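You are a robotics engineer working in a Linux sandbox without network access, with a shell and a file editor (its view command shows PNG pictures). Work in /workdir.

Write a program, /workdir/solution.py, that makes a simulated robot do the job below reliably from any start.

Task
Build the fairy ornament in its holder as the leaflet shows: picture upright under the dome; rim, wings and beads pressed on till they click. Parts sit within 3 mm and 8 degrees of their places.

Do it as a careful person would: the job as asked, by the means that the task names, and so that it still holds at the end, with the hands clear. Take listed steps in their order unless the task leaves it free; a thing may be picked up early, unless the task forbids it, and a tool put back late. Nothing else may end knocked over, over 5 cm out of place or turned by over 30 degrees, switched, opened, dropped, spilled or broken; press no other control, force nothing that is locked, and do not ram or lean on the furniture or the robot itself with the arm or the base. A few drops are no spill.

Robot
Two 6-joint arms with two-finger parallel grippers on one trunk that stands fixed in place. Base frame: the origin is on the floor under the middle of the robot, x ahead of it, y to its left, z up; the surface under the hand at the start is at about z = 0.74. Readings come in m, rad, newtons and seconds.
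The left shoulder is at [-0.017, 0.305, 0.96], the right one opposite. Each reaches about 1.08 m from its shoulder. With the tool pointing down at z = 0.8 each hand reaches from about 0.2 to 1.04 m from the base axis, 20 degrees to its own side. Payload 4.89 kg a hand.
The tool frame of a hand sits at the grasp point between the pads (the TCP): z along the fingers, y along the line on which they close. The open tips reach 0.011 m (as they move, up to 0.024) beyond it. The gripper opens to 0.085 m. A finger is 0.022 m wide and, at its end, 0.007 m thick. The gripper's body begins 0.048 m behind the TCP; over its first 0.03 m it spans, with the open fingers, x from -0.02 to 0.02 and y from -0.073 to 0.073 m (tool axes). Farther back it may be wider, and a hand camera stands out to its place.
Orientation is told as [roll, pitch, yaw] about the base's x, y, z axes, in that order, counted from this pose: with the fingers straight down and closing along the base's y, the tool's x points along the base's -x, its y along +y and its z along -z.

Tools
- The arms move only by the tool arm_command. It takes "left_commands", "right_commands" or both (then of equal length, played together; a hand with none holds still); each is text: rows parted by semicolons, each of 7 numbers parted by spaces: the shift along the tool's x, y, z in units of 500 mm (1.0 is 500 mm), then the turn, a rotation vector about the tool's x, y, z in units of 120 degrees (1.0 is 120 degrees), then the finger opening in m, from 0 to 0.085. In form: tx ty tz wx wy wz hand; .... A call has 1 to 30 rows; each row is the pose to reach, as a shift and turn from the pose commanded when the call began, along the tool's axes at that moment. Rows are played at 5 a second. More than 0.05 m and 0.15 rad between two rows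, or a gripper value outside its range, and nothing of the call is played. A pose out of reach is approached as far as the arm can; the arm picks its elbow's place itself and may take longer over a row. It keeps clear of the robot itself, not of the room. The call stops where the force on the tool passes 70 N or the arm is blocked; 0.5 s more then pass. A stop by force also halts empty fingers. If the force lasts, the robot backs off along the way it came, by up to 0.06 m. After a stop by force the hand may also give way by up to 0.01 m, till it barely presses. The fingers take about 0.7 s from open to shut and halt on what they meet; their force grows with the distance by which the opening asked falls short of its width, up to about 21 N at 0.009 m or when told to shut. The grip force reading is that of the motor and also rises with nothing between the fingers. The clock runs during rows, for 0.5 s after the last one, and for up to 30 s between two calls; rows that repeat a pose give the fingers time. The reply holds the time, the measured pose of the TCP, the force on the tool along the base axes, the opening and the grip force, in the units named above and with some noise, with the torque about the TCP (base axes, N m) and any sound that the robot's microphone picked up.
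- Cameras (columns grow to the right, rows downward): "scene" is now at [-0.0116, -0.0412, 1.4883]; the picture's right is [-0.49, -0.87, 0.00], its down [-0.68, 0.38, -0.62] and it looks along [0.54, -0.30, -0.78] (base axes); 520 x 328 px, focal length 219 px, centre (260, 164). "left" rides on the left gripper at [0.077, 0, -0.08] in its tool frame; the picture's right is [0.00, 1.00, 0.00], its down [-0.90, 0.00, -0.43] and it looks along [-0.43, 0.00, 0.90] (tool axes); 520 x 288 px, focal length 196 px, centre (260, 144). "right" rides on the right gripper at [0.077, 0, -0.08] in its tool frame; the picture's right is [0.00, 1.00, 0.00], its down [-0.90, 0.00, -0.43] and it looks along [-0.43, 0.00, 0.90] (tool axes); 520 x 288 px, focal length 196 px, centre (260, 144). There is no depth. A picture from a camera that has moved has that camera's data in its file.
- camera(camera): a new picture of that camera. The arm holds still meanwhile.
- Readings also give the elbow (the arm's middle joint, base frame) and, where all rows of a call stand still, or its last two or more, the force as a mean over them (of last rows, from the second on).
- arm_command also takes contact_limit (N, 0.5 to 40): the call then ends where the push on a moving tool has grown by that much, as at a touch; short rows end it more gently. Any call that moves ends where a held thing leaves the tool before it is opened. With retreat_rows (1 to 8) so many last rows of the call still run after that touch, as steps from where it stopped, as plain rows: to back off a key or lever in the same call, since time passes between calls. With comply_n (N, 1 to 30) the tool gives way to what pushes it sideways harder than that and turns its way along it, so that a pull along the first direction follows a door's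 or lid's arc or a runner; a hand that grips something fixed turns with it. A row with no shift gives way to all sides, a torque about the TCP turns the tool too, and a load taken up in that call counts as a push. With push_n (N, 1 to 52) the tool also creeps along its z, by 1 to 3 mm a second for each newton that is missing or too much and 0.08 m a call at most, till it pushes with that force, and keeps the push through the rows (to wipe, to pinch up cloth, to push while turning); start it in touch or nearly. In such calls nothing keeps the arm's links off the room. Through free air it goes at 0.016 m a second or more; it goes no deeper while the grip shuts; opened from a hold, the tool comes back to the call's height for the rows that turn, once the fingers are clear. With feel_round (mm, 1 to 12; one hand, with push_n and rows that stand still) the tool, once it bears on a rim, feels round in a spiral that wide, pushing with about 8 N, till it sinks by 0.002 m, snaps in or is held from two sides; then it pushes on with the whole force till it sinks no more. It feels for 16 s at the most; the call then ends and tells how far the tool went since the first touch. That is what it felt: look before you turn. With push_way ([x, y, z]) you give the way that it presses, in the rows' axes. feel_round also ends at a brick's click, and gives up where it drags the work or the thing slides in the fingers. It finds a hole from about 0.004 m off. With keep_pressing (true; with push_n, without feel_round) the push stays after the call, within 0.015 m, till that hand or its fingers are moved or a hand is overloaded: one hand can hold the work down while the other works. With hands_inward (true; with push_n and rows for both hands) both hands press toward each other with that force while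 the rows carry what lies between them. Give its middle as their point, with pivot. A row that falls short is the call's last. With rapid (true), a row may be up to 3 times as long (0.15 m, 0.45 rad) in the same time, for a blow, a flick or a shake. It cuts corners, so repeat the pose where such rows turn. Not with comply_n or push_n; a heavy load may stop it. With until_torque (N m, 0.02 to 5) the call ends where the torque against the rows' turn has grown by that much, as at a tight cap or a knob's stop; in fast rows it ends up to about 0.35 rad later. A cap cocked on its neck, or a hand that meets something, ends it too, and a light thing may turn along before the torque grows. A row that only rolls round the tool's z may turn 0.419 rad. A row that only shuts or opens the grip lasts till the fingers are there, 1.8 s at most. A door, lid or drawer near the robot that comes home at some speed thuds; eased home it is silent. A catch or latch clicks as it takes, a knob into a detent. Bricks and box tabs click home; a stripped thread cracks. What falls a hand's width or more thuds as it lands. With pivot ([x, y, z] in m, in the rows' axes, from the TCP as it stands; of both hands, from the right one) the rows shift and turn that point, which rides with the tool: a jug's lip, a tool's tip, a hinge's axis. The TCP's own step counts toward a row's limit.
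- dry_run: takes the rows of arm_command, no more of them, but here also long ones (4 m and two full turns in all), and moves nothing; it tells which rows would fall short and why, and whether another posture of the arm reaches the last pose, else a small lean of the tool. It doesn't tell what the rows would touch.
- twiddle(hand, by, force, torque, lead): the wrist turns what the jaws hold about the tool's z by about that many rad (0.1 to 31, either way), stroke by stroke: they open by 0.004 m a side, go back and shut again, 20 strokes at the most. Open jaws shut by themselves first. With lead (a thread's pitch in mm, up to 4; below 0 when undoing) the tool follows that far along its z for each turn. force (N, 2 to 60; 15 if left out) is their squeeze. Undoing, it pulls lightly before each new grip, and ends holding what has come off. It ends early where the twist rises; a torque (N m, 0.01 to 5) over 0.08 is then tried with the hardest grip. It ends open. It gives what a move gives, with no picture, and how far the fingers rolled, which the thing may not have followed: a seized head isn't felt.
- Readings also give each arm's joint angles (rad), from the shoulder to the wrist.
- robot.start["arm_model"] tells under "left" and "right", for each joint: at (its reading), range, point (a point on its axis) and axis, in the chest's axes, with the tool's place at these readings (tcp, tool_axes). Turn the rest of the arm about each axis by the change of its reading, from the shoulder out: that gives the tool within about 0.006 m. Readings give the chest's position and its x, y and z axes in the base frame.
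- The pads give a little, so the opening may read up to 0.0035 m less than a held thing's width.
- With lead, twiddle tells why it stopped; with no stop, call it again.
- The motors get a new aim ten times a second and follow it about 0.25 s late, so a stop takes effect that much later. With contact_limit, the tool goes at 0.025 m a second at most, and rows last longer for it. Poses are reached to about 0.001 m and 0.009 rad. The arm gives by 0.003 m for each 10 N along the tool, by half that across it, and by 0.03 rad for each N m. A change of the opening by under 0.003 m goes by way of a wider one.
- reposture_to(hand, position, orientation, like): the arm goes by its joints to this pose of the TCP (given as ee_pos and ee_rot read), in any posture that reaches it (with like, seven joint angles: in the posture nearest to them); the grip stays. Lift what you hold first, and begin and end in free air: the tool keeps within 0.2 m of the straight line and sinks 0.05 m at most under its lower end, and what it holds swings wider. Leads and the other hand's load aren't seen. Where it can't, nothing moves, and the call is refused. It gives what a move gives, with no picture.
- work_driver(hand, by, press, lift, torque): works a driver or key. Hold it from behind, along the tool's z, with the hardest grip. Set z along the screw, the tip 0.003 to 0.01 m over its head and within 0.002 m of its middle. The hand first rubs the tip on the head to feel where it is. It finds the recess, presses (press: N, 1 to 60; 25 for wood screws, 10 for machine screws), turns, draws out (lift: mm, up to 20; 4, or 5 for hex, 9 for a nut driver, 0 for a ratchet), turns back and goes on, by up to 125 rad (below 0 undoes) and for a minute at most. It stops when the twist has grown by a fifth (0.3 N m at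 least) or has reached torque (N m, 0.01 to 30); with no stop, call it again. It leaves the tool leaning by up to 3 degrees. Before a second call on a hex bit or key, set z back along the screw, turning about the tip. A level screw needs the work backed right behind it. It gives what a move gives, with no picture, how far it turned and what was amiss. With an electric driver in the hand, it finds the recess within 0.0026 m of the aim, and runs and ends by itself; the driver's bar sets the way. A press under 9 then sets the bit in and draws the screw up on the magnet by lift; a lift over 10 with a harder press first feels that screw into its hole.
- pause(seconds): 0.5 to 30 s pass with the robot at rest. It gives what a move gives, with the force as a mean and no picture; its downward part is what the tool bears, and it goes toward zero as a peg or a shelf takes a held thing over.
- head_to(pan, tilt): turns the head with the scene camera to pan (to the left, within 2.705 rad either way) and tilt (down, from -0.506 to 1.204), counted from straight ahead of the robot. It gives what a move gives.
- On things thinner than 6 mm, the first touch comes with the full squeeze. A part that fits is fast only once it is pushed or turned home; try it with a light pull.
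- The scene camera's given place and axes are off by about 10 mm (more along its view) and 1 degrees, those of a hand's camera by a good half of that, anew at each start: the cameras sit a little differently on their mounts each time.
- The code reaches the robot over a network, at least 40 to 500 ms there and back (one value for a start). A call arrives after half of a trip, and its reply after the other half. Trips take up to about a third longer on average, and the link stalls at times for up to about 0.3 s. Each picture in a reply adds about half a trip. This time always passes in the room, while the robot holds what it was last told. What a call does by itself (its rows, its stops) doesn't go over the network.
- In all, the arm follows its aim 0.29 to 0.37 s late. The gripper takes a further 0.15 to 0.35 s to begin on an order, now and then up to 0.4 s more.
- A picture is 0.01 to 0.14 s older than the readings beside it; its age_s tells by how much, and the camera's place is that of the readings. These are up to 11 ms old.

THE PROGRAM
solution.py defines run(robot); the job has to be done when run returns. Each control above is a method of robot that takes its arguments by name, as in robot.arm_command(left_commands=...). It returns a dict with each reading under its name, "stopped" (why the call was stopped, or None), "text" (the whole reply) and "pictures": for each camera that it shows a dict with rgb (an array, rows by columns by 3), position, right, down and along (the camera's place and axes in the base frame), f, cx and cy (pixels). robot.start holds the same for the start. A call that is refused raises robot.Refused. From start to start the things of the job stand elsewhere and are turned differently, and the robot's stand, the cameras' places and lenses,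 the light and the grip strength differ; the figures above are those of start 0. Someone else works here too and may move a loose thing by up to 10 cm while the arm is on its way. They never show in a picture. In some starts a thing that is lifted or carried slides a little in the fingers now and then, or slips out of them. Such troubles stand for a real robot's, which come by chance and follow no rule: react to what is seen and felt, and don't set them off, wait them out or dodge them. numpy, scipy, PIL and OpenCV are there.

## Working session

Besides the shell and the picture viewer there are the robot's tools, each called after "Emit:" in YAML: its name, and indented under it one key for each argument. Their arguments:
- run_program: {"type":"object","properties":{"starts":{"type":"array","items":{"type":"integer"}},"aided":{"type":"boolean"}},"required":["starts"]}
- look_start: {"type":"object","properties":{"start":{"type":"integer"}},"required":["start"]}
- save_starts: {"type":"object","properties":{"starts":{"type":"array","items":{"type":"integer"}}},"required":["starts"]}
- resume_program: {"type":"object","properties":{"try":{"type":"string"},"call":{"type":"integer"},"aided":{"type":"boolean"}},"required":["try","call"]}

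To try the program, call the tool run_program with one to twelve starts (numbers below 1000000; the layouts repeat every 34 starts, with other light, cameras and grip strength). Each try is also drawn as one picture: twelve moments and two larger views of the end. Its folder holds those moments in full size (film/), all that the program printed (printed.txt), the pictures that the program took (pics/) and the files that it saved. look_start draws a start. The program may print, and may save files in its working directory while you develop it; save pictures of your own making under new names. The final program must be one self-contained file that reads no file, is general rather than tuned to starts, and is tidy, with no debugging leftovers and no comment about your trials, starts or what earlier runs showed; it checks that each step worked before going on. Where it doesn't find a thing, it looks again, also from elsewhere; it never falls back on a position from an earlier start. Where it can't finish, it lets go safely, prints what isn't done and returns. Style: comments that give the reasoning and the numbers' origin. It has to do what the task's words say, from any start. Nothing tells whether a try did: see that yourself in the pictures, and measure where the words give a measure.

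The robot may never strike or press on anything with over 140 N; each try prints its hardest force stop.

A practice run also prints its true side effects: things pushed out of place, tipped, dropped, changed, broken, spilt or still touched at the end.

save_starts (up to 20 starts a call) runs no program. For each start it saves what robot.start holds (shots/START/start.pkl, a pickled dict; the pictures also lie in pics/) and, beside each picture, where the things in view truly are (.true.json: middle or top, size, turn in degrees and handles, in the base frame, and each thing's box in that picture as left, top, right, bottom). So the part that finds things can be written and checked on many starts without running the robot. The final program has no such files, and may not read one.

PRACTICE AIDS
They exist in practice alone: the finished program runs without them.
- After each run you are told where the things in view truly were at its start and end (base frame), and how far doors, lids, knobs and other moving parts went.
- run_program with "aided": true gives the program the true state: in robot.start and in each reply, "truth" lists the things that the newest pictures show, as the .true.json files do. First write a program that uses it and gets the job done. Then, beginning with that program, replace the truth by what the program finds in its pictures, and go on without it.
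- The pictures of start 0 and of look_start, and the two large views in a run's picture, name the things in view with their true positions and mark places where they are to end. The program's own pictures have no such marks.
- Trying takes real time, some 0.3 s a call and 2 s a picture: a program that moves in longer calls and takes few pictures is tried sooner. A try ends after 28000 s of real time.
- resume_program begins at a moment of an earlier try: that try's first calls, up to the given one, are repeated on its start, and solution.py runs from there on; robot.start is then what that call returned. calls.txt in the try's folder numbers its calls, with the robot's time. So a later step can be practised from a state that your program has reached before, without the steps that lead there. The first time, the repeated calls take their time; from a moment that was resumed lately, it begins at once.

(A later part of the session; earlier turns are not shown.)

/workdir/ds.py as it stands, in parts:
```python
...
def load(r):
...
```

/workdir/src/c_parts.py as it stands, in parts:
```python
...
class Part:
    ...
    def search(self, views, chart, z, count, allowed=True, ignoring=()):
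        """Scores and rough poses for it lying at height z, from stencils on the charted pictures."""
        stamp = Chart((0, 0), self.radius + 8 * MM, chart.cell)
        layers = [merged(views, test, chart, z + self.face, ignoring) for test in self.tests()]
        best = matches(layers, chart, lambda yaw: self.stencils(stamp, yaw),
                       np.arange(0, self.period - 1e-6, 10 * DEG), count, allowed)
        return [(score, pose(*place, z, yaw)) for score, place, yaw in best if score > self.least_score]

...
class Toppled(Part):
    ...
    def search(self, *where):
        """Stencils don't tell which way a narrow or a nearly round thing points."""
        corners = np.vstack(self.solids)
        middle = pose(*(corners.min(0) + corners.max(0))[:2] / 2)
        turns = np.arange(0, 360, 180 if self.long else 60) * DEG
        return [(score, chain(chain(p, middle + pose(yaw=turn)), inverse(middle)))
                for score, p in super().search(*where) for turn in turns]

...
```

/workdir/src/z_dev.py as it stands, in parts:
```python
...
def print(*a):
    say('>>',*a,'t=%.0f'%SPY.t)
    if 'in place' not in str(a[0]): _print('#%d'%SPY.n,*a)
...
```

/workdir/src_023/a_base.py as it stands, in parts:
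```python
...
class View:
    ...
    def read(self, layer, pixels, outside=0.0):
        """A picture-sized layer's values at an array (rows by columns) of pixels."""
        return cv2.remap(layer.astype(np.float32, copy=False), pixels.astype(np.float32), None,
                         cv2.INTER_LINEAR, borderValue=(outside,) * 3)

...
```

Emit:
run_program:
  starts: [158,160,161,163,165,166,168,169,137,139,145,147]

```text
start 158: the program ran to its end; ended at 569 s after 282 calls; force stops 0; side effects: none; picture: runs/024_start158/film.png
truly, at the start (base frame, m): dusted clay oval middle [0.72, -0.117, 0.761], turned -80.0 degrees; glass dome middle [0.549, -0.3, 0.746], turned -142.0 degrees; brass rim middle [0.819, -0.166, 0.747], turned 42.0 degrees; purple wing middle [0.81, -0.435, 0.746], turned 65.0 degrees; pink wing middle [0.542, -0.191, 0.746], turned 132.0 degrees; green wing middle [0.776, -0.632, 0.746], turned 42.0 degrees; yellow wing middle [0.844, -0.529, 0.746], turned -106.0 degrees; pearl bead middle [0.634, -0.615, 0.747], turned -160.0 degrees; pearl bead middle [0.691, -0.519, 0.747], turned 123.0 degrees; pearl bead middle [0.566, -0.43, 0.747], turned 127.0 degrees; picket fence middle [0.65, 0.045, 0.757], turned -85.0 degrees; picket fence middle [0.71, 0.045, 0.757], turned -94.0 degrees; window wall middle [0.652, 0.145, 0.771], turned -93.0 degrees; drying rest middle [0.721, -0.08, 0.749], turned -92.0 degrees; window wall middle [0.722, 0.145, 0.771], turned -84.0 degrees; signpost middle [0.784, 0.066, 0.765], turned -100.0 degrees
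truly, at the end (base frame, m): dusted clay oval middle [0.709, -0.32, 0.764], turned -90.0 degrees; glass dome middle [0.71, -0.319, 0.773], turned -90.0 degrees; brass rim middle [0.71, -0.32, 0.768], turned 90.0 degrees; purple wing middle [0.743, -0.386, 0.767], turned -92.0 degrees; pink wing middle [0.744, -0.254, 0.767], turned -89.0 degrees; green wing middle [0.676, -0.375, 0.767], turned -89.0 degrees; yellow wing middle [0.676, -0.264, 0.767], turned -91.0 degrees; pearl bead middle [0.757, -0.32, 0.768], turned -159.0 degrees; pearl bead middle [0.641, -0.32, 0.768], turned 119.0 degrees; pearl bead middle [0.663, -0.32, 0.768], turned 125.0 degrees; ornament back middle [0.708, -0.32, 0.764], turned -90.0 degrees; drying rest middle [0.721, -0.08, 0.749], turned -92.0 degrees; leaflet middle [1.015, -0.339, 0.873], turned -88.0 degrees; picket fence middle [0.65, 0.045, 0.757], turned -85.0 degrees; picket fence middle [0.71, 0.045, 0.757], turned -94.0 degrees
calls 282 t 568.9 cpu 62 left 0

start 160: the program ran to its end; ended at 594 s after 281 calls; force stops 0; side effects: none; picture: runs/024_start160/film.png
truly, at the start (base frame, m): dusted clay oval middle [0.628, -0.209, 0.761], turned -57.0 degrees; glass dome middle [0.856, -0.092, 0.746], turned -169.0 degrees; brass rim middle [0.767, -0.167, 0.747], turned -150.0 degrees; purple wing middle [0.902, -0.233, 0.746], turned 141.0 degrees; pink wing middle [0.828, -0.048, 0.746], turned -94.0 degrees; green wing middle [0.643, -0.416, 0.746], turned -55.0 degrees; yellow wing middle [0.835, -0.496, 0.746], turned -94.0 degrees; pearl bead middle [0.597, -0.483, 0.747], turned 56.0 degrees; pearl bead middle [0.907, -0.55, 0.747], turned 175.0 degrees; pearl bead middle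 [0.714, -0.43, 0.747], turned 10.0 degrees; window wall middle [0.702, 0.145, 0.771], turned -93.0 degrees; picket fence middle [0.7, 0.045, 0.757], turned -85.0 degrees; plain wall middle [0.702, 0.24, 0.771], turned -86.0 degrees; window wall middle [0.772, 0.145, 0.771], turned -84.0 degrees; picket fence middle [0.76, 0.045, 0.757], turned -94.0 degrees; plain wall middle [0.772, 0.24, 0.771], turned -95.0 degrees
truly, at the end (base frame, m): dusted clay oval middle [0.759, -0.32, 0.764], turned -90.0 degrees; glass dome middle [0.76, -0.32, 0.773], turned -91.0 degrees; brass rim middle [0.76, -0.32, 0.768], turned -89.0 degrees; purple wing middle [0.794, -0.386, 0.767], turned -89.0 degrees; pink wing middle [0.794, -0.254, 0.767], turned -89.0 degrees; green wing middle [0.726, -0.375, 0.767], turned -90.0 degrees; yellow wing middle [0.726, -0.265, 0.767], turned -90.0 degrees; pearl bead middle [0.691, -0.32, 0.768], turned 50.0 degrees; pearl bead middle [0.713, -0.32, 0.768], turned 179.0 degrees; pearl bead middle [0.807, -0.32, 0.768], turned -31.0 degrees; ornament back middle [0.758, -0.32, 0.764], turned -90.0 degrees; drying rest middle [0.615, -0.174, 0.749], turned -69.0 degrees; leaflet middle [1.069, -0.32, 0.873], turned -90.0 degrees; picket fence middle [0.7, 0.045, 0.757], turned -85.0 degrees; picket fence middle [0.76, 0.045, 0.757], turned -94.0 degrees; signpost middle [0.834, 0.066, 0.765], turned -100.0 degrees
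calls 281 t 594.3 cpu 64 left 0

start 161: the program ran to its end; ended at 680 s after 329 calls; force stops 0; side effects: none; picture: runs/024_start161/film.png
truly, at the start (base frame, m): dusted clay oval middle [0.745, -0.211, 0.761], turned -82.0 degrees; glass dome middle [0.831, -0.064, 0.746], turned 112.0 degrees; brass rim middle [0.535, -0.248, 0.747], turned 23.0 degrees; purple wing middle [0.85, -0.528, 0.746], turned -30.0 degrees; pink wing middle [0.86, -0.252, 0.746], turned -174.0 degrees; green wing middle [0.511, -0.413, 0.746], turned 174.0 degrees; yellow wing middle [0.739, -0.518, 0.746], turned -12.0 degrees; pearl bead middle [0.606, -0.635, 0.747], turned 22.0 degrees; pearl bead middle [0.649, -0.446, 0.747], turned 66.0 degrees; pearl bead middle [0.853, -0.697, 0.747], turned 158.0 degrees
truly, at the end (base frame, m): dusted clay oval middle [0.759, -0.371, 0.764], turned -91.0 degrees; glass dome middle [0.76, -0.371, 0.773], turned 92.0 degrees; brass rim middle [0.76, -0.37, 0.768], turned 90.0 degrees; purple wing middle [0.794, -0.436, 0.767], turned -90.0 degrees; pink wing middle [0.794, -0.304, 0.767], turned -90.0 degrees; green wing middle [0.726, -0.426, 0.767], turned -90.0 degrees; yellow wing middle [0.726, -0.315, 0.767], turned -90.0 degrees; pearl bead middle [0.691, -0.371, 0.768], turned 23.0 degrees; pearl bead middle [0.713, -0.371, 0.768], turned 65.0 degrees; pearl bead middle [0.807, -0.37, 0.768], turned 160.0 degrees; ornament back middle [0.758, -0.37, 0.764], turned -90.0 degrees; drying rest middle [0.748, -0.174, 0.749], turned -94.0 degrees; leaflet middle [1.03, -0.455, 0.873], turned -91.0 degrees; picket fence middle [0.7, -0.005, 0.757], turned -85.0 degrees; picket fence middle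 [0.76, -0.005, 0.757], turned -94.0 degrees
#126 the pink wing slipped out of the fingers
#297 the lower tail bead didn't go home
calls 329 t 680.2 cpu 80 left 0

start 163: the program ran to its end; ended at 586 s after 271 calls; force stops 0; side effects: none; picture: runs/024_start163/film.png
truly, at the start (base frame, m): dusted clay oval middle [0.687, -0.147, 0.761], turned -71.0 degrees; glass dome middle [0.574, -0.244, 0.746], turned 146.0 degrees; brass rim middle [0.521, -0.408, 0.747], turned 145.0 degrees; purple wing middle [0.706, -0.435, 0.746], turned -104.0 degrees; pink wing middle [0.77, -0.177, 0.746], turned 4.0 degrees; green wing middle [0.83, -0.469, 0.746], turned 141.0 degrees; yellow wing middle [0.651, -0.636, 0.746], turned 100.0 degrees; pearl bead middle [0.634, -0.462, 0.747], turned -15.0 degrees; pearl bead middle [0.744, -0.537, 0.747], turned 138.0 degrees; pearl bead middle [0.537, -0.546, 0.747], turned -108.0 degrees; picket fence middle [0.65, 0.045, 0.757], turned -85.0 degrees; window wall middle [0.652, 0.145, 0.771], turned -93.0 degrees; drying rest middle [0.683, -0.11, 0.749], turned -83.0 degrees; picket fence middle [0.71, 0.045, 0.757], turned -94.0 degrees; window wall middle [0.722, 0.145, 0.771], turned -84.0 degrees
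truly, at the end (base frame, m): dusted clay oval middle [0.71, -0.321, 0.764], turned -90.0 degrees; glass dome middle [0.709, -0.32, 0.773], turned 91.0 degrees; brass rim middle [0.71, -0.32, 0.768], turned 90.0 degrees; purple wing middle [0.744, -0.386, 0.767], turned -90.0 degrees; pink wing middle [0.743, -0.254, 0.767], turned -89.0 degrees; green wing middle [0.676, -0.375, 0.767], turned -90.0 degrees; yellow wing middle [0.677, -0.264, 0.767], turned -94.0 degrees; pearl bead middle [0.757, -0.32, 0.768], turned -20.0 degrees; pearl bead middle [0.641, -0.32, 0.768], turned 144.0 degrees; pearl bead middle [0.663, -0.32, 0.768], turned -111.0 degrees; ornament back middle [0.708, -0.32, 0.764], turned -90.0 degrees; drying rest middle [0.683, -0.11, 0.749], turned -83.0 degrees; leaflet middle [0.988, -0.427, 0.873], turned -89.0 degrees; picket fence middle [0.65, 0.045, 0.757], turned -85.0 degrees; picket fence middle [0.71, 0.045, 0.757], turned -94.0 degrees; signpost middle [0.784, 0.066, 0.765], turned -100.0 degrees
calls 271 t 586.3 cpu 64 left 0

start 165: the program ran to its end; ended at 521 s after 255 calls; force stops 0; side effects: none; picture: runs/024_start165/film.png
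truly, at the start (base frame, m): dusted clay oval middle [0.468, -0.158, 0.761], turned -103.0 degrees; glass dome middle [0.636, -0.205, 0.746], turned -71.0 degrees; brass rim middle [0.66, -0.141, 0.747], turned 82.0 degrees; purple wing middle [0.628, -0.524, 0.746], turned 46.0 degrees; pink wing middle [0.697, -0.413, 0.746], turned 81.0 degrees; green wing middle [0.406, -0.307, 0.746], turned 66.0 degrees; yellow wing middle [0.561, -0.689, 0.746], turned -72.0 degrees; pearl bead middle [0.675, -0.321, 0.747], turned -51.0 degrees; pearl bead middle [0.551, -0.438, 0.747], turned -178.0 degrees; pearl bead middle [0.611, -0.457, 0.747], turned -128.0 degrees; picket fence middle [0.56, 0.045, 0.757], turned -94.0 degrees; drying rest middle [0.483, -0.124, 0.749], turned -115.0 degrees; signpost middle [0.634, 0.066, 0.765], turned -100.0 degrees; picket fence middle [0.5, 0.045, 0.757], turned -85.0 degrees; window wall middle [0.572, 0.145, 0.771], turned -84.0 degrees; window wall middle [0.502, 0.145, 0.771], turned -93.0 degrees
truly, at the end (base frame, m): dusted clay oval middle [0.559, -0.32, 0.764], turned -89.0 degrees; glass dome middle [0.56, -0.32, 0.773], turned -89.0 degrees; brass rim middle [0.56, -0.32, 0.768], turned 90.0 degrees; purple wing middle [0.594, -0.386, 0.767], turned -91.0 degrees; pink wing middle [0.594, -0.254, 0.767], turned -90.0 degrees; green wing middle [0.526, -0.375, 0.767], turned -89.0 degrees; yellow wing middle [0.526, -0.265, 0.767], turned -90.0 degrees; pearl bead middle [0.607, -0.32, 0.768], turned -50.0 degrees; pearl bead middle [0.513, -0.32, 0.768], turned -175.0 degrees; pearl bead middle [0.491, -0.32, 0.768], turned -124.0 degrees; ornament back middle [0.558, -0.32, 0.764], turned -90.0 degrees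; drying rest middle [0.483, -0.124, 0.749], turned -115.0 degrees; leaflet middle [0.862, -0.303, 0.873], turned -89.0 degrees; plain wall middle [0.502, 0.24, 0.771], turned -86.0 degrees; picket fence middle [0.5, 0.045, 0.757], turned -85.0 degrees; picket fence middle [0.56, 0.045, 0.757], turned -94.0 degrees
calls 255 t 520.6 cpu 61 left 0

start 166: the program ran to its end; ended at 603 s after 298 calls; force stops 0; side effects: none; picture: runs/024_start166/film.png
truly, at the start (base frame, m): dusted clay oval middle [0.407, -0.178, 0.761], turned -53.0 degrees; glass dome middle [0.68, -0.205, 0.746], turned 82.0 degrees; brass rim middle [0.558, -0.089, 0.747], turned 37.0 degrees; purple wing middle [0.603, -0.549, 0.746], turned -127.0 degrees; pink wing middle [0.706, -0.257, 0.746], turned -110.0 degrees; green wing middle [0.506, -0.69, 0.746], turned 62.0 degrees; yellow wing middle [0.708, -0.404, 0.746], turned 51.0 degrees; pearl bead middle [0.377, -0.538, 0.747], turned 97.0 degrees; pearl bead middle [0.471, -0.528, 0.747], turned -3.0 degrees; pearl bead middle [0.553, -0.438, 0.747], turned -18.0 degrees; signpost middle [0.634, 0.066, 0.765], turned -100.0 degrees; picket fence middle [0.56, 0.045, 0.757], turned -94.0 degrees; picket fence middle [0.5, 0.045, 0.757], turned -85.0 degrees; window wall middle [0.572, 0.145, 0.771], turned -84.0 degrees; window wall middle [0.502, 0.145, 0.771], turned -93.0 degrees; toadstool stem middle [0.64, 0.145, 0.759], turned -90.0 degrees
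truly, at the end (base frame, m): dusted clay oval middle [0.56, -0.319, 0.764], turned -90.0 degrees; glass dome middle [0.559, -0.32, 0.773], turned 90.0 degrees; brass rim middle [0.56, -0.32, 0.768], turned 90.0 degrees; purple wing middle [0.594, -0.386, 0.767], turned -90.0 degrees; pink wing middle [0.592, -0.253, 0.767], turned -86.0 degrees; green wing middle [0.526, -0.375, 0.767], turned -90.0 degrees; yellow wing middle [0.526, -0.264, 0.767], turned -90.0 degrees; pearl bead middle [0.607, -0.32, 0.768], turned 99.0 degrees; pearl bead middle [0.513, -0.32, 0.768], turned -4.0 degrees; pearl bead middle [0.491, -0.32, 0.768], turned -52.0 degrees; ornament back middle [0.558, -0.32, 0.764], turned -90.0 degrees; drying rest middle [0.391, -0.144, 0.749], turned -65.0 degrees; leaflet middle [0.869, -0.367, 0.873], turned -90.0 degrees; plain wall middle [0.502, 0.24, 0.771], turned -86.0 degrees; picket fence middle [0.5, 0.045, 0.757], turned -85.0 degrees; picket fence middle [0.56, 0.045, 0.757], turned -94.0 degrees
#254 the lower tail bead isn't where it was a moment ago
calls 298 t 603.1 cpu 76 left 0

start 168: the program ran to its end; ended at 524 s after 277 calls; force stops 0; side effects: none; picture: runs/024_start168/film.png
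truly, at the start (base frame, m): dusted clay oval middle [0.698, -0.219, 0.761], turned -83.0 degrees; glass dome middle [0.584, -0.102, 0.746], turned 25.0 degrees; brass rim middle [0.825, -0.138, 0.747], turned 78.0 degrees; purple wing middle [0.843, -0.43, 0.746], turned -59.0 degrees; pink wing middle [0.557, -0.273, 0.746], turned 65.0 degrees; yellow wing middle [0.739, -0.507, 0.746], turned 32.0 degrees; pearl bead middle [0.88, -0.36, 0.747], turned -175.0 degrees; pearl bead middle [0.565, -0.421, 0.747], turned 71.0 degrees; pearl bead middle [0.615, -0.485, 0.747], turned 15.0 degrees; window wall middle [0.652, 0.095, 0.771], turned -93.0 degrees; window wall middle [0.722, 0.095, 0.771], turned -84.0 degrees; picket fence middle [0.65, -0.005, 0.757], turned -85.0 degrees; picket fence middle [0.71, -0.005, 0.757], turned -94.0 degrees; signpost middle [0.784, 0.016, 0.765], turned -100.0 degrees; plain wall middle [0.652, 0.19, 0.771], turned -86.0 degrees; plain wall middle [0.722, 0.19, 0.771], turned -95.0 degrees
truly, at the end (base frame, m): dusted clay oval middle [0.709, -0.371, 0.764], turned -94.0 degrees; glass dome middle [0.71, -0.37, 0.773], turned 90.0 degrees; brass rim middle [0.71, -0.37, 0.768], turned 90.0 degrees; purple wing middle [0.744, -0.436, 0.767], turned -90.0 degrees; pink wing middle [0.744, -0.304, 0.767], turned -89.0 degrees; green wing middle [0.676, -0.425, 0.767], turned -89.0 degrees; yellow wing middle [0.676, -0.315, 0.767], turned -90.0 degrees; pearl bead middle [0.757, -0.37, 0.768], turned -157.0 degrees; pearl bead middle [0.663, -0.37, 0.768], turned 77.0 degrees; pearl bead middle [0.641, -0.37, 0.768], turned 14.0 degrees; ornament back middle [0.708, -0.37, 0.764], turned -90.0 degrees; drying rest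 middle [0.702, -0.182, 0.749], turned -95.0 degrees; leaflet middle [1.016, -0.332, 0.873], turned -91.0 degrees; picket fence middle [0.65, -0.005, 0.757], turned -85.0 degrees; picket fence middle [0.71, -0.005, 0.757], turned -94.0 degrees; signpost middle [0.784, 0.016, 0.765], turned -100.0 degrees
calls 277 t 524.1 cpu 70 left 0

start 169: the program ran to its end; ended at 665 s after 276 calls; force stops 0; side effects: none; picture: runs/024_start169/film.png
truly, at the start (base frame, m): dusted clay oval middle [0.718, -0.154, 0.761], turned -84.0 degrees; glass dome middle [0.639, -0.09, 0.746], turned 169.0 degrees; brass rim middle [0.864, -0.043, 0.747], turned 24.0 degrees; purple wing middle [0.63, -0.611, 0.746], turned -19.0 degrees; pink wing middle [0.789, -0.501, 0.746], turned 75.0 degrees; green wing middle [0.881, -0.38, 0.746], turned -130.0 degrees; yellow wing middle [0.592, -0.255, 0.746], turned -123.0 degrees; pearl bead middle [0.902, -0.657, 0.747], turned 177.0 degrees; pearl bead middle [0.635, -0.494, 0.747], turned -45.0 degrees; pearl bead middle [0.827, -0.604, 0.747], turned -109.0 degrees; picket fence middle [0.7, 0.045, 0.757], turned -85.0 degrees; window wall middle [0.702, 0.145, 0.771], turned -93.0 degrees; picket fence middle [0.76, 0.045, 0.757], turned -94.0 degrees; window wall middle [0.772, 0.145, 0.771], turned -84.0 degrees; plain wall middle [0.702, 0.24, 0.771], turned -86.0 degrees; drying rest middle [0.722, -0.117, 0.749], turned -96.0 degrees
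truly, at the end (base frame, m): dusted clay oval middle [0.76, -0.32, 0.764], turned -90.0 degrees; glass dome middle [0.759, -0.32, 0.773], turned 90.0 degrees; brass rim middle [0.76, -0.32, 0.768], turned 90.0 degrees; purple wing middle [0.794, -0.386, 0.767], turned -90.0 degrees; pink wing middle [0.794, -0.254, 0.767], turned -89.0 degrees; green wing middle [0.726, -0.376, 0.767], turned -89.0 degrees; yellow wing middle [0.726, -0.265, 0.767], turned -90.0 degrees; pearl bead middle [0.691, -0.32, 0.768], turned -153.0 degrees; pearl bead middle [0.713, -0.32, 0.768], turned -42.0 degrees; pearl bead middle [0.807, -0.32, 0.768], turned -110.0 degrees; ornament back middle [0.758, -0.32, 0.764], turned -90.0 degrees; drying rest middle [0.722, -0.117, 0.749], turned -96.0 degrees; leaflet middle [1.066, -0.292, 0.873], turned -91.0 degrees; picket fence middle [0.7, 0.045, 0.757], turned -85.0 degrees; picket fence middle [0.76, 0.045, 0.757], turned -94.0 degrees; signpost middle [0.834, 0.066, 0.765], turned -100.0 degrees
calls 276 t 665.0 cpu 60 left 0

start 137: the program ran to its end; ended at 797 s after 331 calls; force stops 0; side effects: none; picture: runs/024_start137/film.png
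truly, at the start (base frame, m): dusted clay oval middle [0.732, -0.19, 0.761], turned -85.0 degrees; brass rim middle [0.842, -0.084, 0.747], turned 56.0 degrees; purple wing middle [0.828, -0.222, 0.746], turned 92.0 degrees; pink wing middle [0.577, -0.216, 0.746], turned 57.0 degrees; green wing middle [0.583, -0.324, 0.746], turned -49.0 degrees; yellow wing middle [0.784, -0.521, 0.746], turned -32.0 degrees; pearl bead middle [0.874, -0.285, 0.747], turned -59.0 degrees; pearl bead middle [0.849, -0.43, 0.747], turned -50.0 degrees; pearl bead middle [0.685, -0.561, 0.747], turned 75.0 degrees; picket fence middle [0.7, 0.045, 0.757], turned -85.0 degrees; window wall middle [0.702, 0.145, 0.771], turned -93.0 degrees; picket fence middle [0.76, 0.045, 0.757], turned -94.0 degrees; window wall middle [0.772, 0.145, 0.771], turned -84.0 degrees; drying rest middle [0.737, -0.154, 0.749], turned -97.0 degrees; plain wall middle [0.702, 0.24, 0.771], turned -86.0 degrees; signpost middle [0.834, 0.066, 0.765], turned -100.0 degrees
truly, at the end (base frame, m): dusted clay oval middle [0.759, -0.32, 0.764], turned -89.0 degrees; glass dome middle [0.76, -0.32, 0.773], turned 90.0 degrees; brass rim middle [0.76, -0.32, 0.768], turned 89.0 degrees; purple wing middle [0.793, -0.386, 0.767], turned -92.0 degrees; pink wing middle [0.793, -0.254, 0.767], turned -88.0 degrees; green wing middle [0.726, -0.375, 0.767], turned -90.0 degrees; yellow wing middle [0.726, -0.265, 0.767], turned -90.0 degrees; pearl bead middle [0.713, -0.32, 0.768], turned -51.0 degrees; pearl bead middle [0.807, -0.32, 0.768], turned -57.0 degrees; pearl bead middle [0.691, -0.32, 0.768], turned 79.0 degrees; ornament back middle [0.758, -0.32, 0.764], turned -90.0 degrees; drying rest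 middle [0.737, -0.154, 0.749], turned -97.0 degrees; leaflet middle [1.066, -0.337, 0.873], turned -90.0 degrees; picket fence middle [0.7, 0.045, 0.757], turned -85.0 degrees; picket fence middle [0.76, 0.045, 0.757], turned -94.0 degrees; signpost middle [0.834, 0.066, 0.765], turned -100.0 degrees
#159 the purple wing slipped out of the fingers
#173 the purple wing slipped out of the fingers
calls 331 t 797.0 cpu 91 left 0

start 139: the program ran to its end; ended at 549 s after 261 calls; force stops 0; side effects: none; picture: runs/024_start139/film.png
truly, at the start (base frame, m): dusted clay oval middle [0.685, -0.153, 0.761], turned -69.0 degrees; glass dome middle [0.852, -0.053, 0.746], turned -166.0 degrees; brass rim middle [0.814, -0.192, 0.747], turned 9.0 degrees; purple wing middle [0.583, -0.481, 0.746], turned 158.0 degrees; pink wing middle [0.615, -0.375, 0.746], turned -48.0 degrees; green wing middle [0.628, -0.563, 0.746], turned -132.0 degrees; yellow wing middle [0.855, -0.435, 0.746], turned 141.0 degrees; pearl bead middle [0.916, -0.501, 0.747], turned 104.0 degrees; pearl bead middle [0.919, -0.541, 0.747], turned -131.0 degrees; pearl bead middle [0.775, -0.435, 0.747], turned 116.0 degrees; window wall middle [0.702, 0.145, 0.771], turned -93.0 degrees; picket fence middle [0.7, 0.045, 0.757], turned -85.0 degrees; picket fence middle [0.76, 0.045, 0.757], turned -94.0 degrees; window wall middle [0.772, 0.145, 0.771], turned -84.0 degrees; plain wall middle [0.702, 0.24, 0.771], turned -86.0 degrees; drying rest middle [0.68, -0.117, 0.749], turned -81.0 degrees
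truly, at the end (base frame, m): dusted clay oval middle [0.759, -0.319, 0.764], turned -89.0 degrees; glass dome middle [0.759, -0.32, 0.773], turned -90.0 degrees; brass rim middle [0.76, -0.32, 0.768], turned 89.0 degrees; purple wing middle [0.794, -0.386, 0.767], turned -91.0 degrees; pink wing middle [0.794, -0.254, 0.767], turned -89.0 degrees; green wing middle [0.726, -0.375, 0.767], turned -89.0 degrees; yellow wing middle [0.726, -0.265, 0.767], turned -90.0 degrees; pearl bead middle [0.691, -0.32, 0.768], turned 109.0 degrees; pearl bead middle [0.713, -0.32, 0.768], turned -72.0 degrees; pearl bead middle [0.807, -0.32, 0.768], turned 49.0 degrees; ornament back middle [0.758, -0.32, 0.764], turned -90.0 degrees; drying rest middle [0.68, -0.117, 0.749], turned -81.0 degrees; leaflet middle [1.066, -0.236, 0.873], turned -92.0 degrees; picket fence middle [0.7, 0.045, 0.757], turned -85.0 degrees; picket fence middle [0.76, 0.045, 0.757], turned -94.0 degrees; signpost middle [0.834, 0.066, 0.765], turned -100.0 degrees
calls 261 t 549.3 cpu 58 left 0

start 145: the program ran to its end; ended at 584 s after 297 calls; force stops 0; side effects: none; picture: runs/024_start145/film.png
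truly, at the start (base frame, m): dusted clay oval middle [0.528, -0.265, 0.761], turned -51.0 degrees; glass dome middle [0.666, -0.224, 0.746], turned -64.0 degrees; brass rim middle [0.67, -0.123, 0.747], turned -131.0 degrees; purple wing middle [0.675, -0.59, 0.746], turned 36.0 degrees; pink wing middle [0.731, -0.323, 0.746], turned 130.0 degrees; green wing middle [0.446, -0.366, 0.746], turned 164.0 degrees; yellow wing middle [0.427, -0.626, 0.746], turned 45.0 degrees; pearl bead middle [0.679, -0.517, 0.747], turned -60.0 degrees; pearl bead middle [0.503, -0.487, 0.747], turned -110.0 degrees; pearl bead middle [0.485, -0.533, 0.747], turned -32.0 degrees; picket fence middle [0.55, -0.005, 0.757], turned -85.0 degrees; picket fence middle [0.61, -0.005, 0.757], turned -94.0 degrees; signpost middle [0.684, 0.016, 0.765], turned -100.0 degrees; window wall middle [0.552, 0.095, 0.771], turned -93.0 degrees; window wall middle [0.622, 0.095, 0.771], turned -84.0 degrees; drying rest middle [0.511, -0.232, 0.749], turned -63.0 degrees
truly, at the end (base frame, m): dusted clay oval middle [0.61, -0.37, 0.764], turned -89.0 degrees; glass dome middle [0.61, -0.37, 0.773], turned -90.0 degrees; brass rim middle [0.61, -0.37, 0.768], turned -90.0 degrees; purple wing middle [0.643, -0.436, 0.767], turned -92.0 degrees; pink wing middle [0.644, -0.304, 0.767], turned -90.0 degrees; green wing middle [0.576, -0.425, 0.767], turned -89.0 degrees; yellow wing middle [0.578, -0.313, 0.767], turned -97.0 degrees; pearl bead middle [0.657, -0.37, 0.768], turned -55.0 degrees; pearl bead middle [0.563, -0.37, 0.768], turned -134.0 degrees; pearl bead middle [0.541, -0.37, 0.768], turned -38.0 degrees; ornament back middle [0.608, -0.37, 0.764], turned -90.0 degrees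; drying rest middle [0.511, -0.232, 0.749], turned -63.0 degrees; leaflet middle [0.912, -0.41, 0.873], turned -90.0 degrees; picket fence middle [0.55, -0.005, 0.757], turned -85.0 degrees; picket fence middle [0.61, -0.005, 0.757], turned -94.0 degrees; signpost middle [0.684, 0.016, 0.765], turned -100.0 degrees
#197 the fingers didn't close on the green wing
calls 297 t 584.4 cpu 76 left 0

start 147: the program ran to its end; ended at 998 s after 434 calls; force stops 0; side effects: none; picture: runs/024_start147/film.png
truly, at the start (base frame, m): dusted clay oval middle [0.697, -0.144, 0.761], turned -85.0 degrees; glass dome middle [0.799, -0.121, 0.746], turned 51.0 degrees; brass rim middle [0.868, -0.453, 0.747], turned 8.0 degrees; purple wing middle [0.598, -0.18, 0.746], turned 81.0 degrees; pink wing middle [0.833, -0.014, 0.746], turned 122.0 degrees; green wing middle [0.622, -0.387, 0.746], turned 74.0 degrees; yellow wing middle [0.661, -0.551, 0.746], turned -58.0 degrees; pearl bead middle [0.751, -0.507, 0.747], turned 38.0 degrees; pearl bead middle [0.606, -0.687, 0.747], turned -142.0 degrees; pearl bead middle [0.717, -0.414, 0.747], turned 87.0 degrees; drying rest middle [0.701, -0.108, 0.749], turned -97.0 degrees; picket fence middle [0.7, 0.045, 0.757], turned -85.0 degrees; window wall middle [0.702, 0.145, 0.771], turned -93.0 degrees; picket fence middle [0.76, 0.045, 0.757], turned -94.0 degrees; window wall middle [0.772, 0.145, 0.771], turned -84.0 degrees; signpost middle [0.834, 0.066, 0.765], turned -100.0 degrees
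truly, at the end (base frame, m): dusted clay oval middle [0.759, -0.32, 0.764], turned -91.0 degrees; glass dome middle [0.76, -0.32, 0.773], turned 90.0 degrees; brass rim middle [0.76, -0.32, 0.768], turned 90.0 degrees; purple wing middle [0.792, -0.387, 0.767], turned -94.0 degrees; pink wing middle [0.794, -0.254, 0.767], turned -89.0 degrees; green wing middle [0.726, -0.375, 0.767], turned -89.0 degrees; yellow wing middle [0.726, -0.265, 0.767], turned -90.0 degrees; pearl bead middle [0.807, -0.32, 0.768], turned 43.0 degrees; pearl bead middle [0.713, -0.32, 0.768], turned -146.0 degrees; pearl bead middle [0.691, -0.32, 0.768], turned -159.0 degrees; ornament back middle [0.758, -0.32, 0.764], turned -90.0 degrees; drying rest middle [0.701, -0.108, 0.749], turned -97.0 degrees; leaflet middle [1.053, -0.218, 0.873], turned -87.0 degrees; picket fence middle [0.7, 0.045, 0.757], turned -85.0 degrees; picket fence middle [0.76, 0.045, 0.757], turned -94.0 degrees; signpost middle [0.834, 0.066, 0.765], turned -100.0 degrees
truly, parts that move: dial turns from 0 (shut) to 355 (open) degrees: 0 at the start, 0 to 0 on the way, 0 at the end
#71 the dome slipped out of the fingers
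#83 the dome slipped out of the fingers
#236 the upper tail bead slipped out of the fingers
calls 434 t 998.3 cpu 152 left 0
```

```bash
cd /workdir; awk '/purple wing is in place/{f=1} f{print} /the green wing is in place/{exit}' runs/024_start145/dev.txt | grep -vE 'q0\.[0-5]' | sed 's/ -0.0 / 0 /g; s/\[[0-9.]*s\]//; s/stopped in row.*//' | cut -c1-170 | head -42; python3 t38.py | head -12 | grep 024
```

```text
>> the purple wing is in place t=311
  #163 picture
   fit yellow wing n1 (430.5 -605.7 739.7|130.0|0.0 0.0) -> (429.3 -606.6 738.1|134.2|-2.0 0.6) q0.99 
  #165 picture
   fit yellow wing n2 (429.3 -606.6 738.1|134.2|-2.0 0.6) -> (428.7 -606.4 740.4|135.0|0.6 0.4) q0.97 
   fit yellow wing n2 (428.7 -606.4 739.7|135.0|0.0 0.0) -> (428.8 -606.4 739.7|134.9|-0.0 0.0) q0.98 
   fit yellow wing n1 (428.8 -606.4 739.7|134.9|-0.0 0.0) -> (428.5 -606.6 739.7|135.1|-0.0 0.0) q0.92 
   plan pick (428.8 -606.4 768.9|59.9|-0.0 0.0) w16 final True put (588.8 -329.7 789.9|-75.0|-0.0 0.0) 
  #168 picture
   fit yellow wing n3 (428.8 -606.4 739.7|134.9|-0.0 0.0) -> (428.7 -606.1 740.3|135.1|-0.1 0.9) q0.92 
   fit yellow wing n3 (428.7 -606.1 739.7|135.1|0.0 0.0) -> (428.8 -606.2 739.7|135.0|-0.0 0.0) q0.90 
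   fit yellow wing n1 (428.8 -606.2 739.7|135.0|-0.0 0.0) -> (429.0 -605.3 739.7|135.1|-0.0 0.0) q0.98 
   plan pick (428.8 -606.2 768.9|60.0|-0.0 0.0) w16 final True put (588.8 -329.7 789.9|-75.0|-0.0 0.0) 
   pick held (0.4 0.0 -28.7|-284.8|-0.1 0.3) w 15.1 
  #175 picture
   fit yellow wing n1 (0.4 0.0 -28.7|-284.8|-0.1 0.3) -> (1.0 0.1 -28.7|-284.8|-0.1 0.3) q0.99 
   fit yellow wing n1 (0.4 0.0 -28.7|-284.8|-0.1 0.3) -> (0.9 0.2 -28.3|-284.8|0.0 0.0) q1.00 
    #182 heard: snap; TOUCH
   lower high 0.2 clicked True w 15.0 off [0.1 0.7] 
  #185 picture
   fit yellow wing n1 (588.8 -329.7 760.7|-0.0|-0.0 0.0) -> (589.3 -330.3 760.7|-6.6|0.0 -0.0) q0.98 
   shows_on_seat True 
>> the yellow wing is in place t=362
  #187 picture
   fit green wing n1 (460.0 -382.2 739.7|260.0|0.0 0.0) -> (457.3 -382.0 737.3|254.6|0.1 3.4) q0.93 
  #189 picture
   fit green wing n2 (457.3 -382.0 737.3|254.6|0.1 3.4) -> (456.9 -382.5 740.9|254.0|-0.7 -0.9) q0.94 
   fit green wing n2 (456.9 -382.5 739.7|254.0|0.0 0.0) -> (456.9 -382.4 739.7|254.0|0.0 0.0) q0.95 
   fit green wing n1 (456.9 -382.4 739.7|254.0|0.0 0.0) -> (456.7 -382.7 739.7|253.7|0.0 0.0) q0.93 
   plan pick (456.9 -382.4 768.9|-31.0|0.0 0.0) w16 final True put (588.8 -410.7 789.9|75.0|-0.0 0.0) 
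  #191 picture
   fit green wing n3 (456.9 -382.4 739.7|254.0|0.0 0.0) -> (456.9 -382.6 740.7|253.9|-0.6 -0.7) q0.96 
   fit green wing n3 (456.9 -382.6 739.7|253.9|0.0 0.0) -> (457.0 -382.5 739.7|254.0|0.0 0.0) q0.95 
   fit green wing n1 (457.0 -382.5 739.7|254.0|0.0 0.0) -> (457.2 -382.7 739.7|254.0|0.0 0.0) q0.93 
   plan pick (457.0 -382.5 768.9|-31.0|0.0 0.0) w16 final True put (588.8 -410.7 789.9|75.0|-0.0 0.0) 
>> the fingers didn't close on the green wing t=391
  #199 picture
   fit green wing n1 (433.0 -453.0 739.7|290.0|0.0 0.0) -> (433.7 -453.3 741.1|288.3|-0.7 -0.4) q0.96 
  #201 picture
   fit green wing n1 (435.2 -453.3 739.7|290.0|0.0 0.0) -> (433.9 -453.2 738.8|288.1|-2.0 1.5) q0.98 
  #203 picture
   fit green wing n2 (433.9 -453.2 738.8|288.1|-2.0 1.5) -> (433.8 -453.2 739.9|288.1|-1.3 0.4) q0.96 
 -6.6 024_start145 yell held -285 steady 0.0 q0.99 slid 0.0 q1.00 [0.6 0.1 0. ] [ 0.5  0.4  0.1 -0.3] high 0.2 dw -0.1
  4.3 024_start166 pink held -255 steady 0.6 q1.00 slid 1.0 q1.00 [ 0.3 -0.1  0.1] [ 0.3 -0.1  0.   1.5] high 5.6 dw 0.0
 -4.1 024_start163 yell held -285 steady -0.3 q1.00 slid -0.7 q1.00 [0.7 0.4 0. ] [0.5 0.2 0.2 1.4] high 0.1 dw -0.2
```

```bash
cd /workdir && cat > t40.py <<'E'
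import sys,pickle,numpy as np
np.set_printoptions(suppress=True,precision=2,linewidth=170)
d=pickle.load(open('runs/%s/log.pkl'%sys.argv[1],'rb'))
for n in range(int(sys.argv[2]),int(sys.argv[3])+1):
    k,a,o=d['log'][n-1]
    if k!='camera': print(n,'%.1f'%o['t'],(np.array(o['right_ee_pos'])*1000).round(1),np.degrees(o['right_ee_rot']).round(1),o['right_wrist_force'],o['right_torque'],'w%.1f'%(o['right_gripper_width']*1000),'snap' in o['text'])
E
python3 t40.py 024_start145 171 185; python3 t38.py >/dev/null; cat >> t38.py <<'E'
G=collections.defaultdict(list)
for r in rows:
    if abs(r[4])<2: G[r[2],int(round(r[3]/15)*15),'felt' if float(r[10])>2 else 'dir'].append(round(r[0],1))
for k in sorted(G): print(k,[float(x) for x in G[k]])
E
python3 t38.py | tail -n +29
```

```text
171 339.2 [ 428.3 -606.6  768.4] [ 0.1 -0.3 59.8] [-0.5, -0.8, 0.3] [0.01, -0.01, -0.01] w24.7 False
172 340.9 [ 428.3 -606.6  768.4] [ 0.1 -0.3 59.8] [0.4, 0.2, 0.6] [0.0, -0.02, -0.03] w15.1 False
173 342.2 [ 426.9 -607.5  803.4] [ 0.1 -0.3 59.8] [0.5, 0.0, 0.3] [-0.01, -0.01, -0.01] w15.1 False
174 347.4 [ 589.1 -328.6  824.4] [  0.   -0.1 -75.3] [-0.3, 0.4, 0.3] [0.02, 0.02, -0.02] w15.1 False
176 348.7 [ 589.1 -328.6  824.4] [  0.   -0.1 -75.2] [0.3, -0.3, 0.3] [-0.02, 0.01, -0.01] w15.1 False
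177 351.0 [ 590.5 -329.2  797.9] [  0.3  -0.4 -75.3] [0.1, -0.1, 0.0] [0.02, 0.01, -0.03] w15.0 False
178 352.1 [ 587.4 -329.1  798.7] [  0.3  -0.4 -75.3] [0.4, -0.5, 0.0] [-0.02, 0.01, -0.02] w15.0 False
179 353.2 [ 587.4 -329.1  798.7] [  0.3  -0.4 -75.3] [-0.8, -0.3, -0.7] [-0.01, 0.0, -0.03] w15.0 False
180 354.3 [ 588.7 -328.5  797.5] [  0.3  -0.4 -75.3] [0.0, 0.5, 0.5] [0.04, -0.01, 0.01] w15.0 False
181 355.4 [ 588.7 -328.5  798.8] [  0.3  -0.4 -75.3] [0.2, 0.5, -0.3] [-0.06, 0.01, -0.02] w15.0 False
182 358.8 [ 588.5 -328.2  789.6] [  0.2  -0.3 -75.3] [-1.2, -0.3, 0.7] [-0.02, 0.03, -0.03] w15.0 True
183 360.3 [ 588.4 -328.2  789.6] [  0.2  -0.3 -75.3] [0.3, -0.1, 0.1] [-0.01, 0.01, -0.03] w21.8 False
184 362.4 [ 589.2 -328.   823.9] [  0.2  -0.3 -75.3] [-0.4, 0.2, -0.3] [0.0, -0.02, -0.01] w21.8 False
('gree', -255, 'dir') [0.9, 0.4]
('gree', -75, 'dir') [-0.8, -0.7, 0.6, -0.5, -0.4, 0.3, -0.0]
('gree', -75, 'felt') [3.4, 1.2, 1.0, -0.2, 0.2, 0.1, 0.0]
('gree', -60, 'dir') [-0.9, -0.9, -0.9, -0.8, -0.8, -0.7, -0.4, 0.2, -0.2, -0.1]
('gree', -60, 'felt') [-1.1, -0.8, 0.6, 0.4, -0.1, -0.1, 0.0]
('pink', -285, 'dir') [-0.8]
('pink', -270, 'dir') [-0.2]
('pink', -255, 'dir') [0.9, 0.7, 0.7, 0.7, 0.6, 0.6, 0.5, 0.5, 0.4, 0.3, -0.2, -0.1, -0.1, 0.0]
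('pink', -255, 'felt') [4.7, 4.4, 4.3, 3.8, 3.2, 1.5, 1.0, 0.5, 0.5, 0.3, 0.2, 0.2]
('pink', -240, 'dir') [-0.7, -0.7]
('pink', -240, 'felt') [-3.8, -2.0, -0.7, -0.7]
('pink', -45, 'dir') [0.0]
('purp', -300, 'dir') [0.6]
('purp', -285, 'felt') [0.7]
('purp', -270, 'dir') [0.7]
('purp', -135, 'felt') [-0.2, -0.2]
('purp', -120, 'dir') [0.9, 0.8, 0.5, 0.5]
('purp', -120, 'felt') [3.5, 1.1, 0.0]
('purp', -105, 'dir') [-1.0, -0.6, -0.6, -0.3, -0.3]
('purp', -105, 'felt') [-2.8, -1.3, -1.3, -1.2, -1.0, -1.0, -0.8, -0.2, 0.2, -0.2, -0.1]
('purp', -90, 'dir') [-0.3]
('purp', -90, 'felt') [0.5, -0.1, 0.1]
('yell', -315, 'felt') [0.2]
('yell', -300, 'dir') [4.0, 3.1, 0.8, 0.7, 0.6, 0.5, 0.5, 0.4, 0.4, 0.4, 0.3, -0.3, -0.2, 0.2, 0.2, -0.2, 0.1, 0.1, -0.1]
('yell', -300, 'felt') [0.3, -0.3, -0.3, -0.1]
('yell', -285, 'dir') [-6.6, -4.1, -0.7, -0.5, -0.3, -0.2, -0.2, 0.1]
('yell', -285, 'felt') [-0.4]
('yell', -105, 'dir') [0.1]
```

```bash
cd /workdir && cat > t41.py <<'E'
import glob,re,collections,numpy as np
G=collections.defaultdict(list)
for f in sorted(glob.glob('runs/01[2-9]*/dev.txt')+glob.glob('runs/02*/dev.txt')):
    L=open(f).read().split('\n')
    for i,l in enumerate(L):
        m=re.search(r'lower high (\S+) clicked (\w+) w \S+ off \[(.*?)\]',l)
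        if not m: continue
        nm=[re.search(r'>> the (.*) is in place',x) for x in L[i:i+8]]; nm=[x for x in nm if x]
        if not nm: continue
        off=np.array(m.group(3).split(),float); w=re.search(r'first touch: \[(.*?)\]',L[i+1])
        went=np.array(w.group(1).split(','),float)*1000 if w else None
        G[nm[0].group(1)].append((float(m.group(1)),off,went))
for k,v in G.items():
    d=np.array([o for h,o,w in v if w is None]); s=np.array([o for h,o,w in v if w is not None and w[2]>-2]).reshape(-1,2); f=[(o,w) for h,o,w in v if w is not None and w[2]<-2]
    print(k,'direct',len(d),d.mean(0).round(2),d.std(0).round(2),'| pushed',len(s),s.mean(0).round(2) if len(s) else '','| spiral',len(f),' '.join('%.1f,%.1f>%.1f,%.1f'%(*o,*(o+w[:2])) for o,w in f)[:230])
E
python3 t41.py
```

```text
oval direct 44 [ 0.3  -0.06] [0.41 0.42] | pushed 1 [ 0.4 -0.1] | spiral 1 -0.2,-0.1>0.6,-0.1
dome direct 43 [ 0.15 -0.02] [0.46 0.48] | pushed 1 [ 0.  -0.4] | spiral 1 -0.9,1.9>1.0,0.3
rim direct 42 [0.04 0.02] [0.31 0.25] | pushed 0  | spiral 0 
pink wing direct 21 [-0.24 -0.6 ] [0.23 0.25] | pushed 12 [ 0.01 -0.21] | spiral 7 0.8,0.5>-0.6,-0.7 0.3,-0.0>-0.1,-0.6 0.5,0.3>-0.5,-0.7 -0.2,0.2>-0.4,-0.6 0.4,0.2>-0.2,-0.6 0.2,0.5>-3.7,-3.0 0.0,-0.4>-0.5,-0.9
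purple wing direct 13 [-0.17  0.72] [0.32 0.23] | pushed 13 [0.01 0.31] | spiral 13 0.3,0.4>-0.1,1.0 0.6,0.3>0.1,1.2 1.0,0.2>-0.4,1.3 0.5,0.3>0.0,0.8 0.0,-0.3>-0.1,0.8 0.2,0.2>-0.2,0.6 0.4,0.5>-0.4,1.2 0.1,-0.3>-0.4,0.2 0.3,0.5>-0.5,1.1 0.5,0.6>0.1,1.1 -0.7,0.1>-4.6,4.0 1.3,-0.6>-0.1,0.6 0.7,0.2>-0.6,1.0
yellow wing direct 31 [ 0.33 -0.38] [0.19 0.37] | pushed 4 [0.35 0.02] | spiral 5 0.4,0.4>-0.4,-1.1 0.4,1.0>0.9,-0.8 0.2,1.1>0.2,-0.2 0.2,0.4>-1.1,-3.2 0.1,0.2>0.2,-0.4
green wing direct 21 [0.3  0.65] [0.19 0.37] | pushed 13 [0.01 0.13] | spiral 6 0.2,-0.5>0.6,0.2 0.0,-0.6>0.0,1.7 0.6,-0.2>0.2,0.3 -0.0,-0.4>-1.0,3.3 -0.7,-0.8>0.4,1.0 -0.7,0.3>-0.1,1.3
top bead direct 26 [-0.23 -0.02] [0.27 0.27] | pushed 11 [ 0.07 -0.18] | spiral 2 0.5,-0.4>-0.3,-0.2 -0.3,-0.5>-0.6,-0.2
upper tail bead direct 30 [0.35 0.08] [0.24 0.29] | pushed 4 [-0.28 -0.25] | spiral 1 -1.6,0.5>-0.9,0.7
lower tail bead direct 33 [0.3  0.04] [0.39 0.37] | pushed 4 [-0.07 -0.3 ] | spiral 1 -0.6,0.2>0.6,-0.1
```

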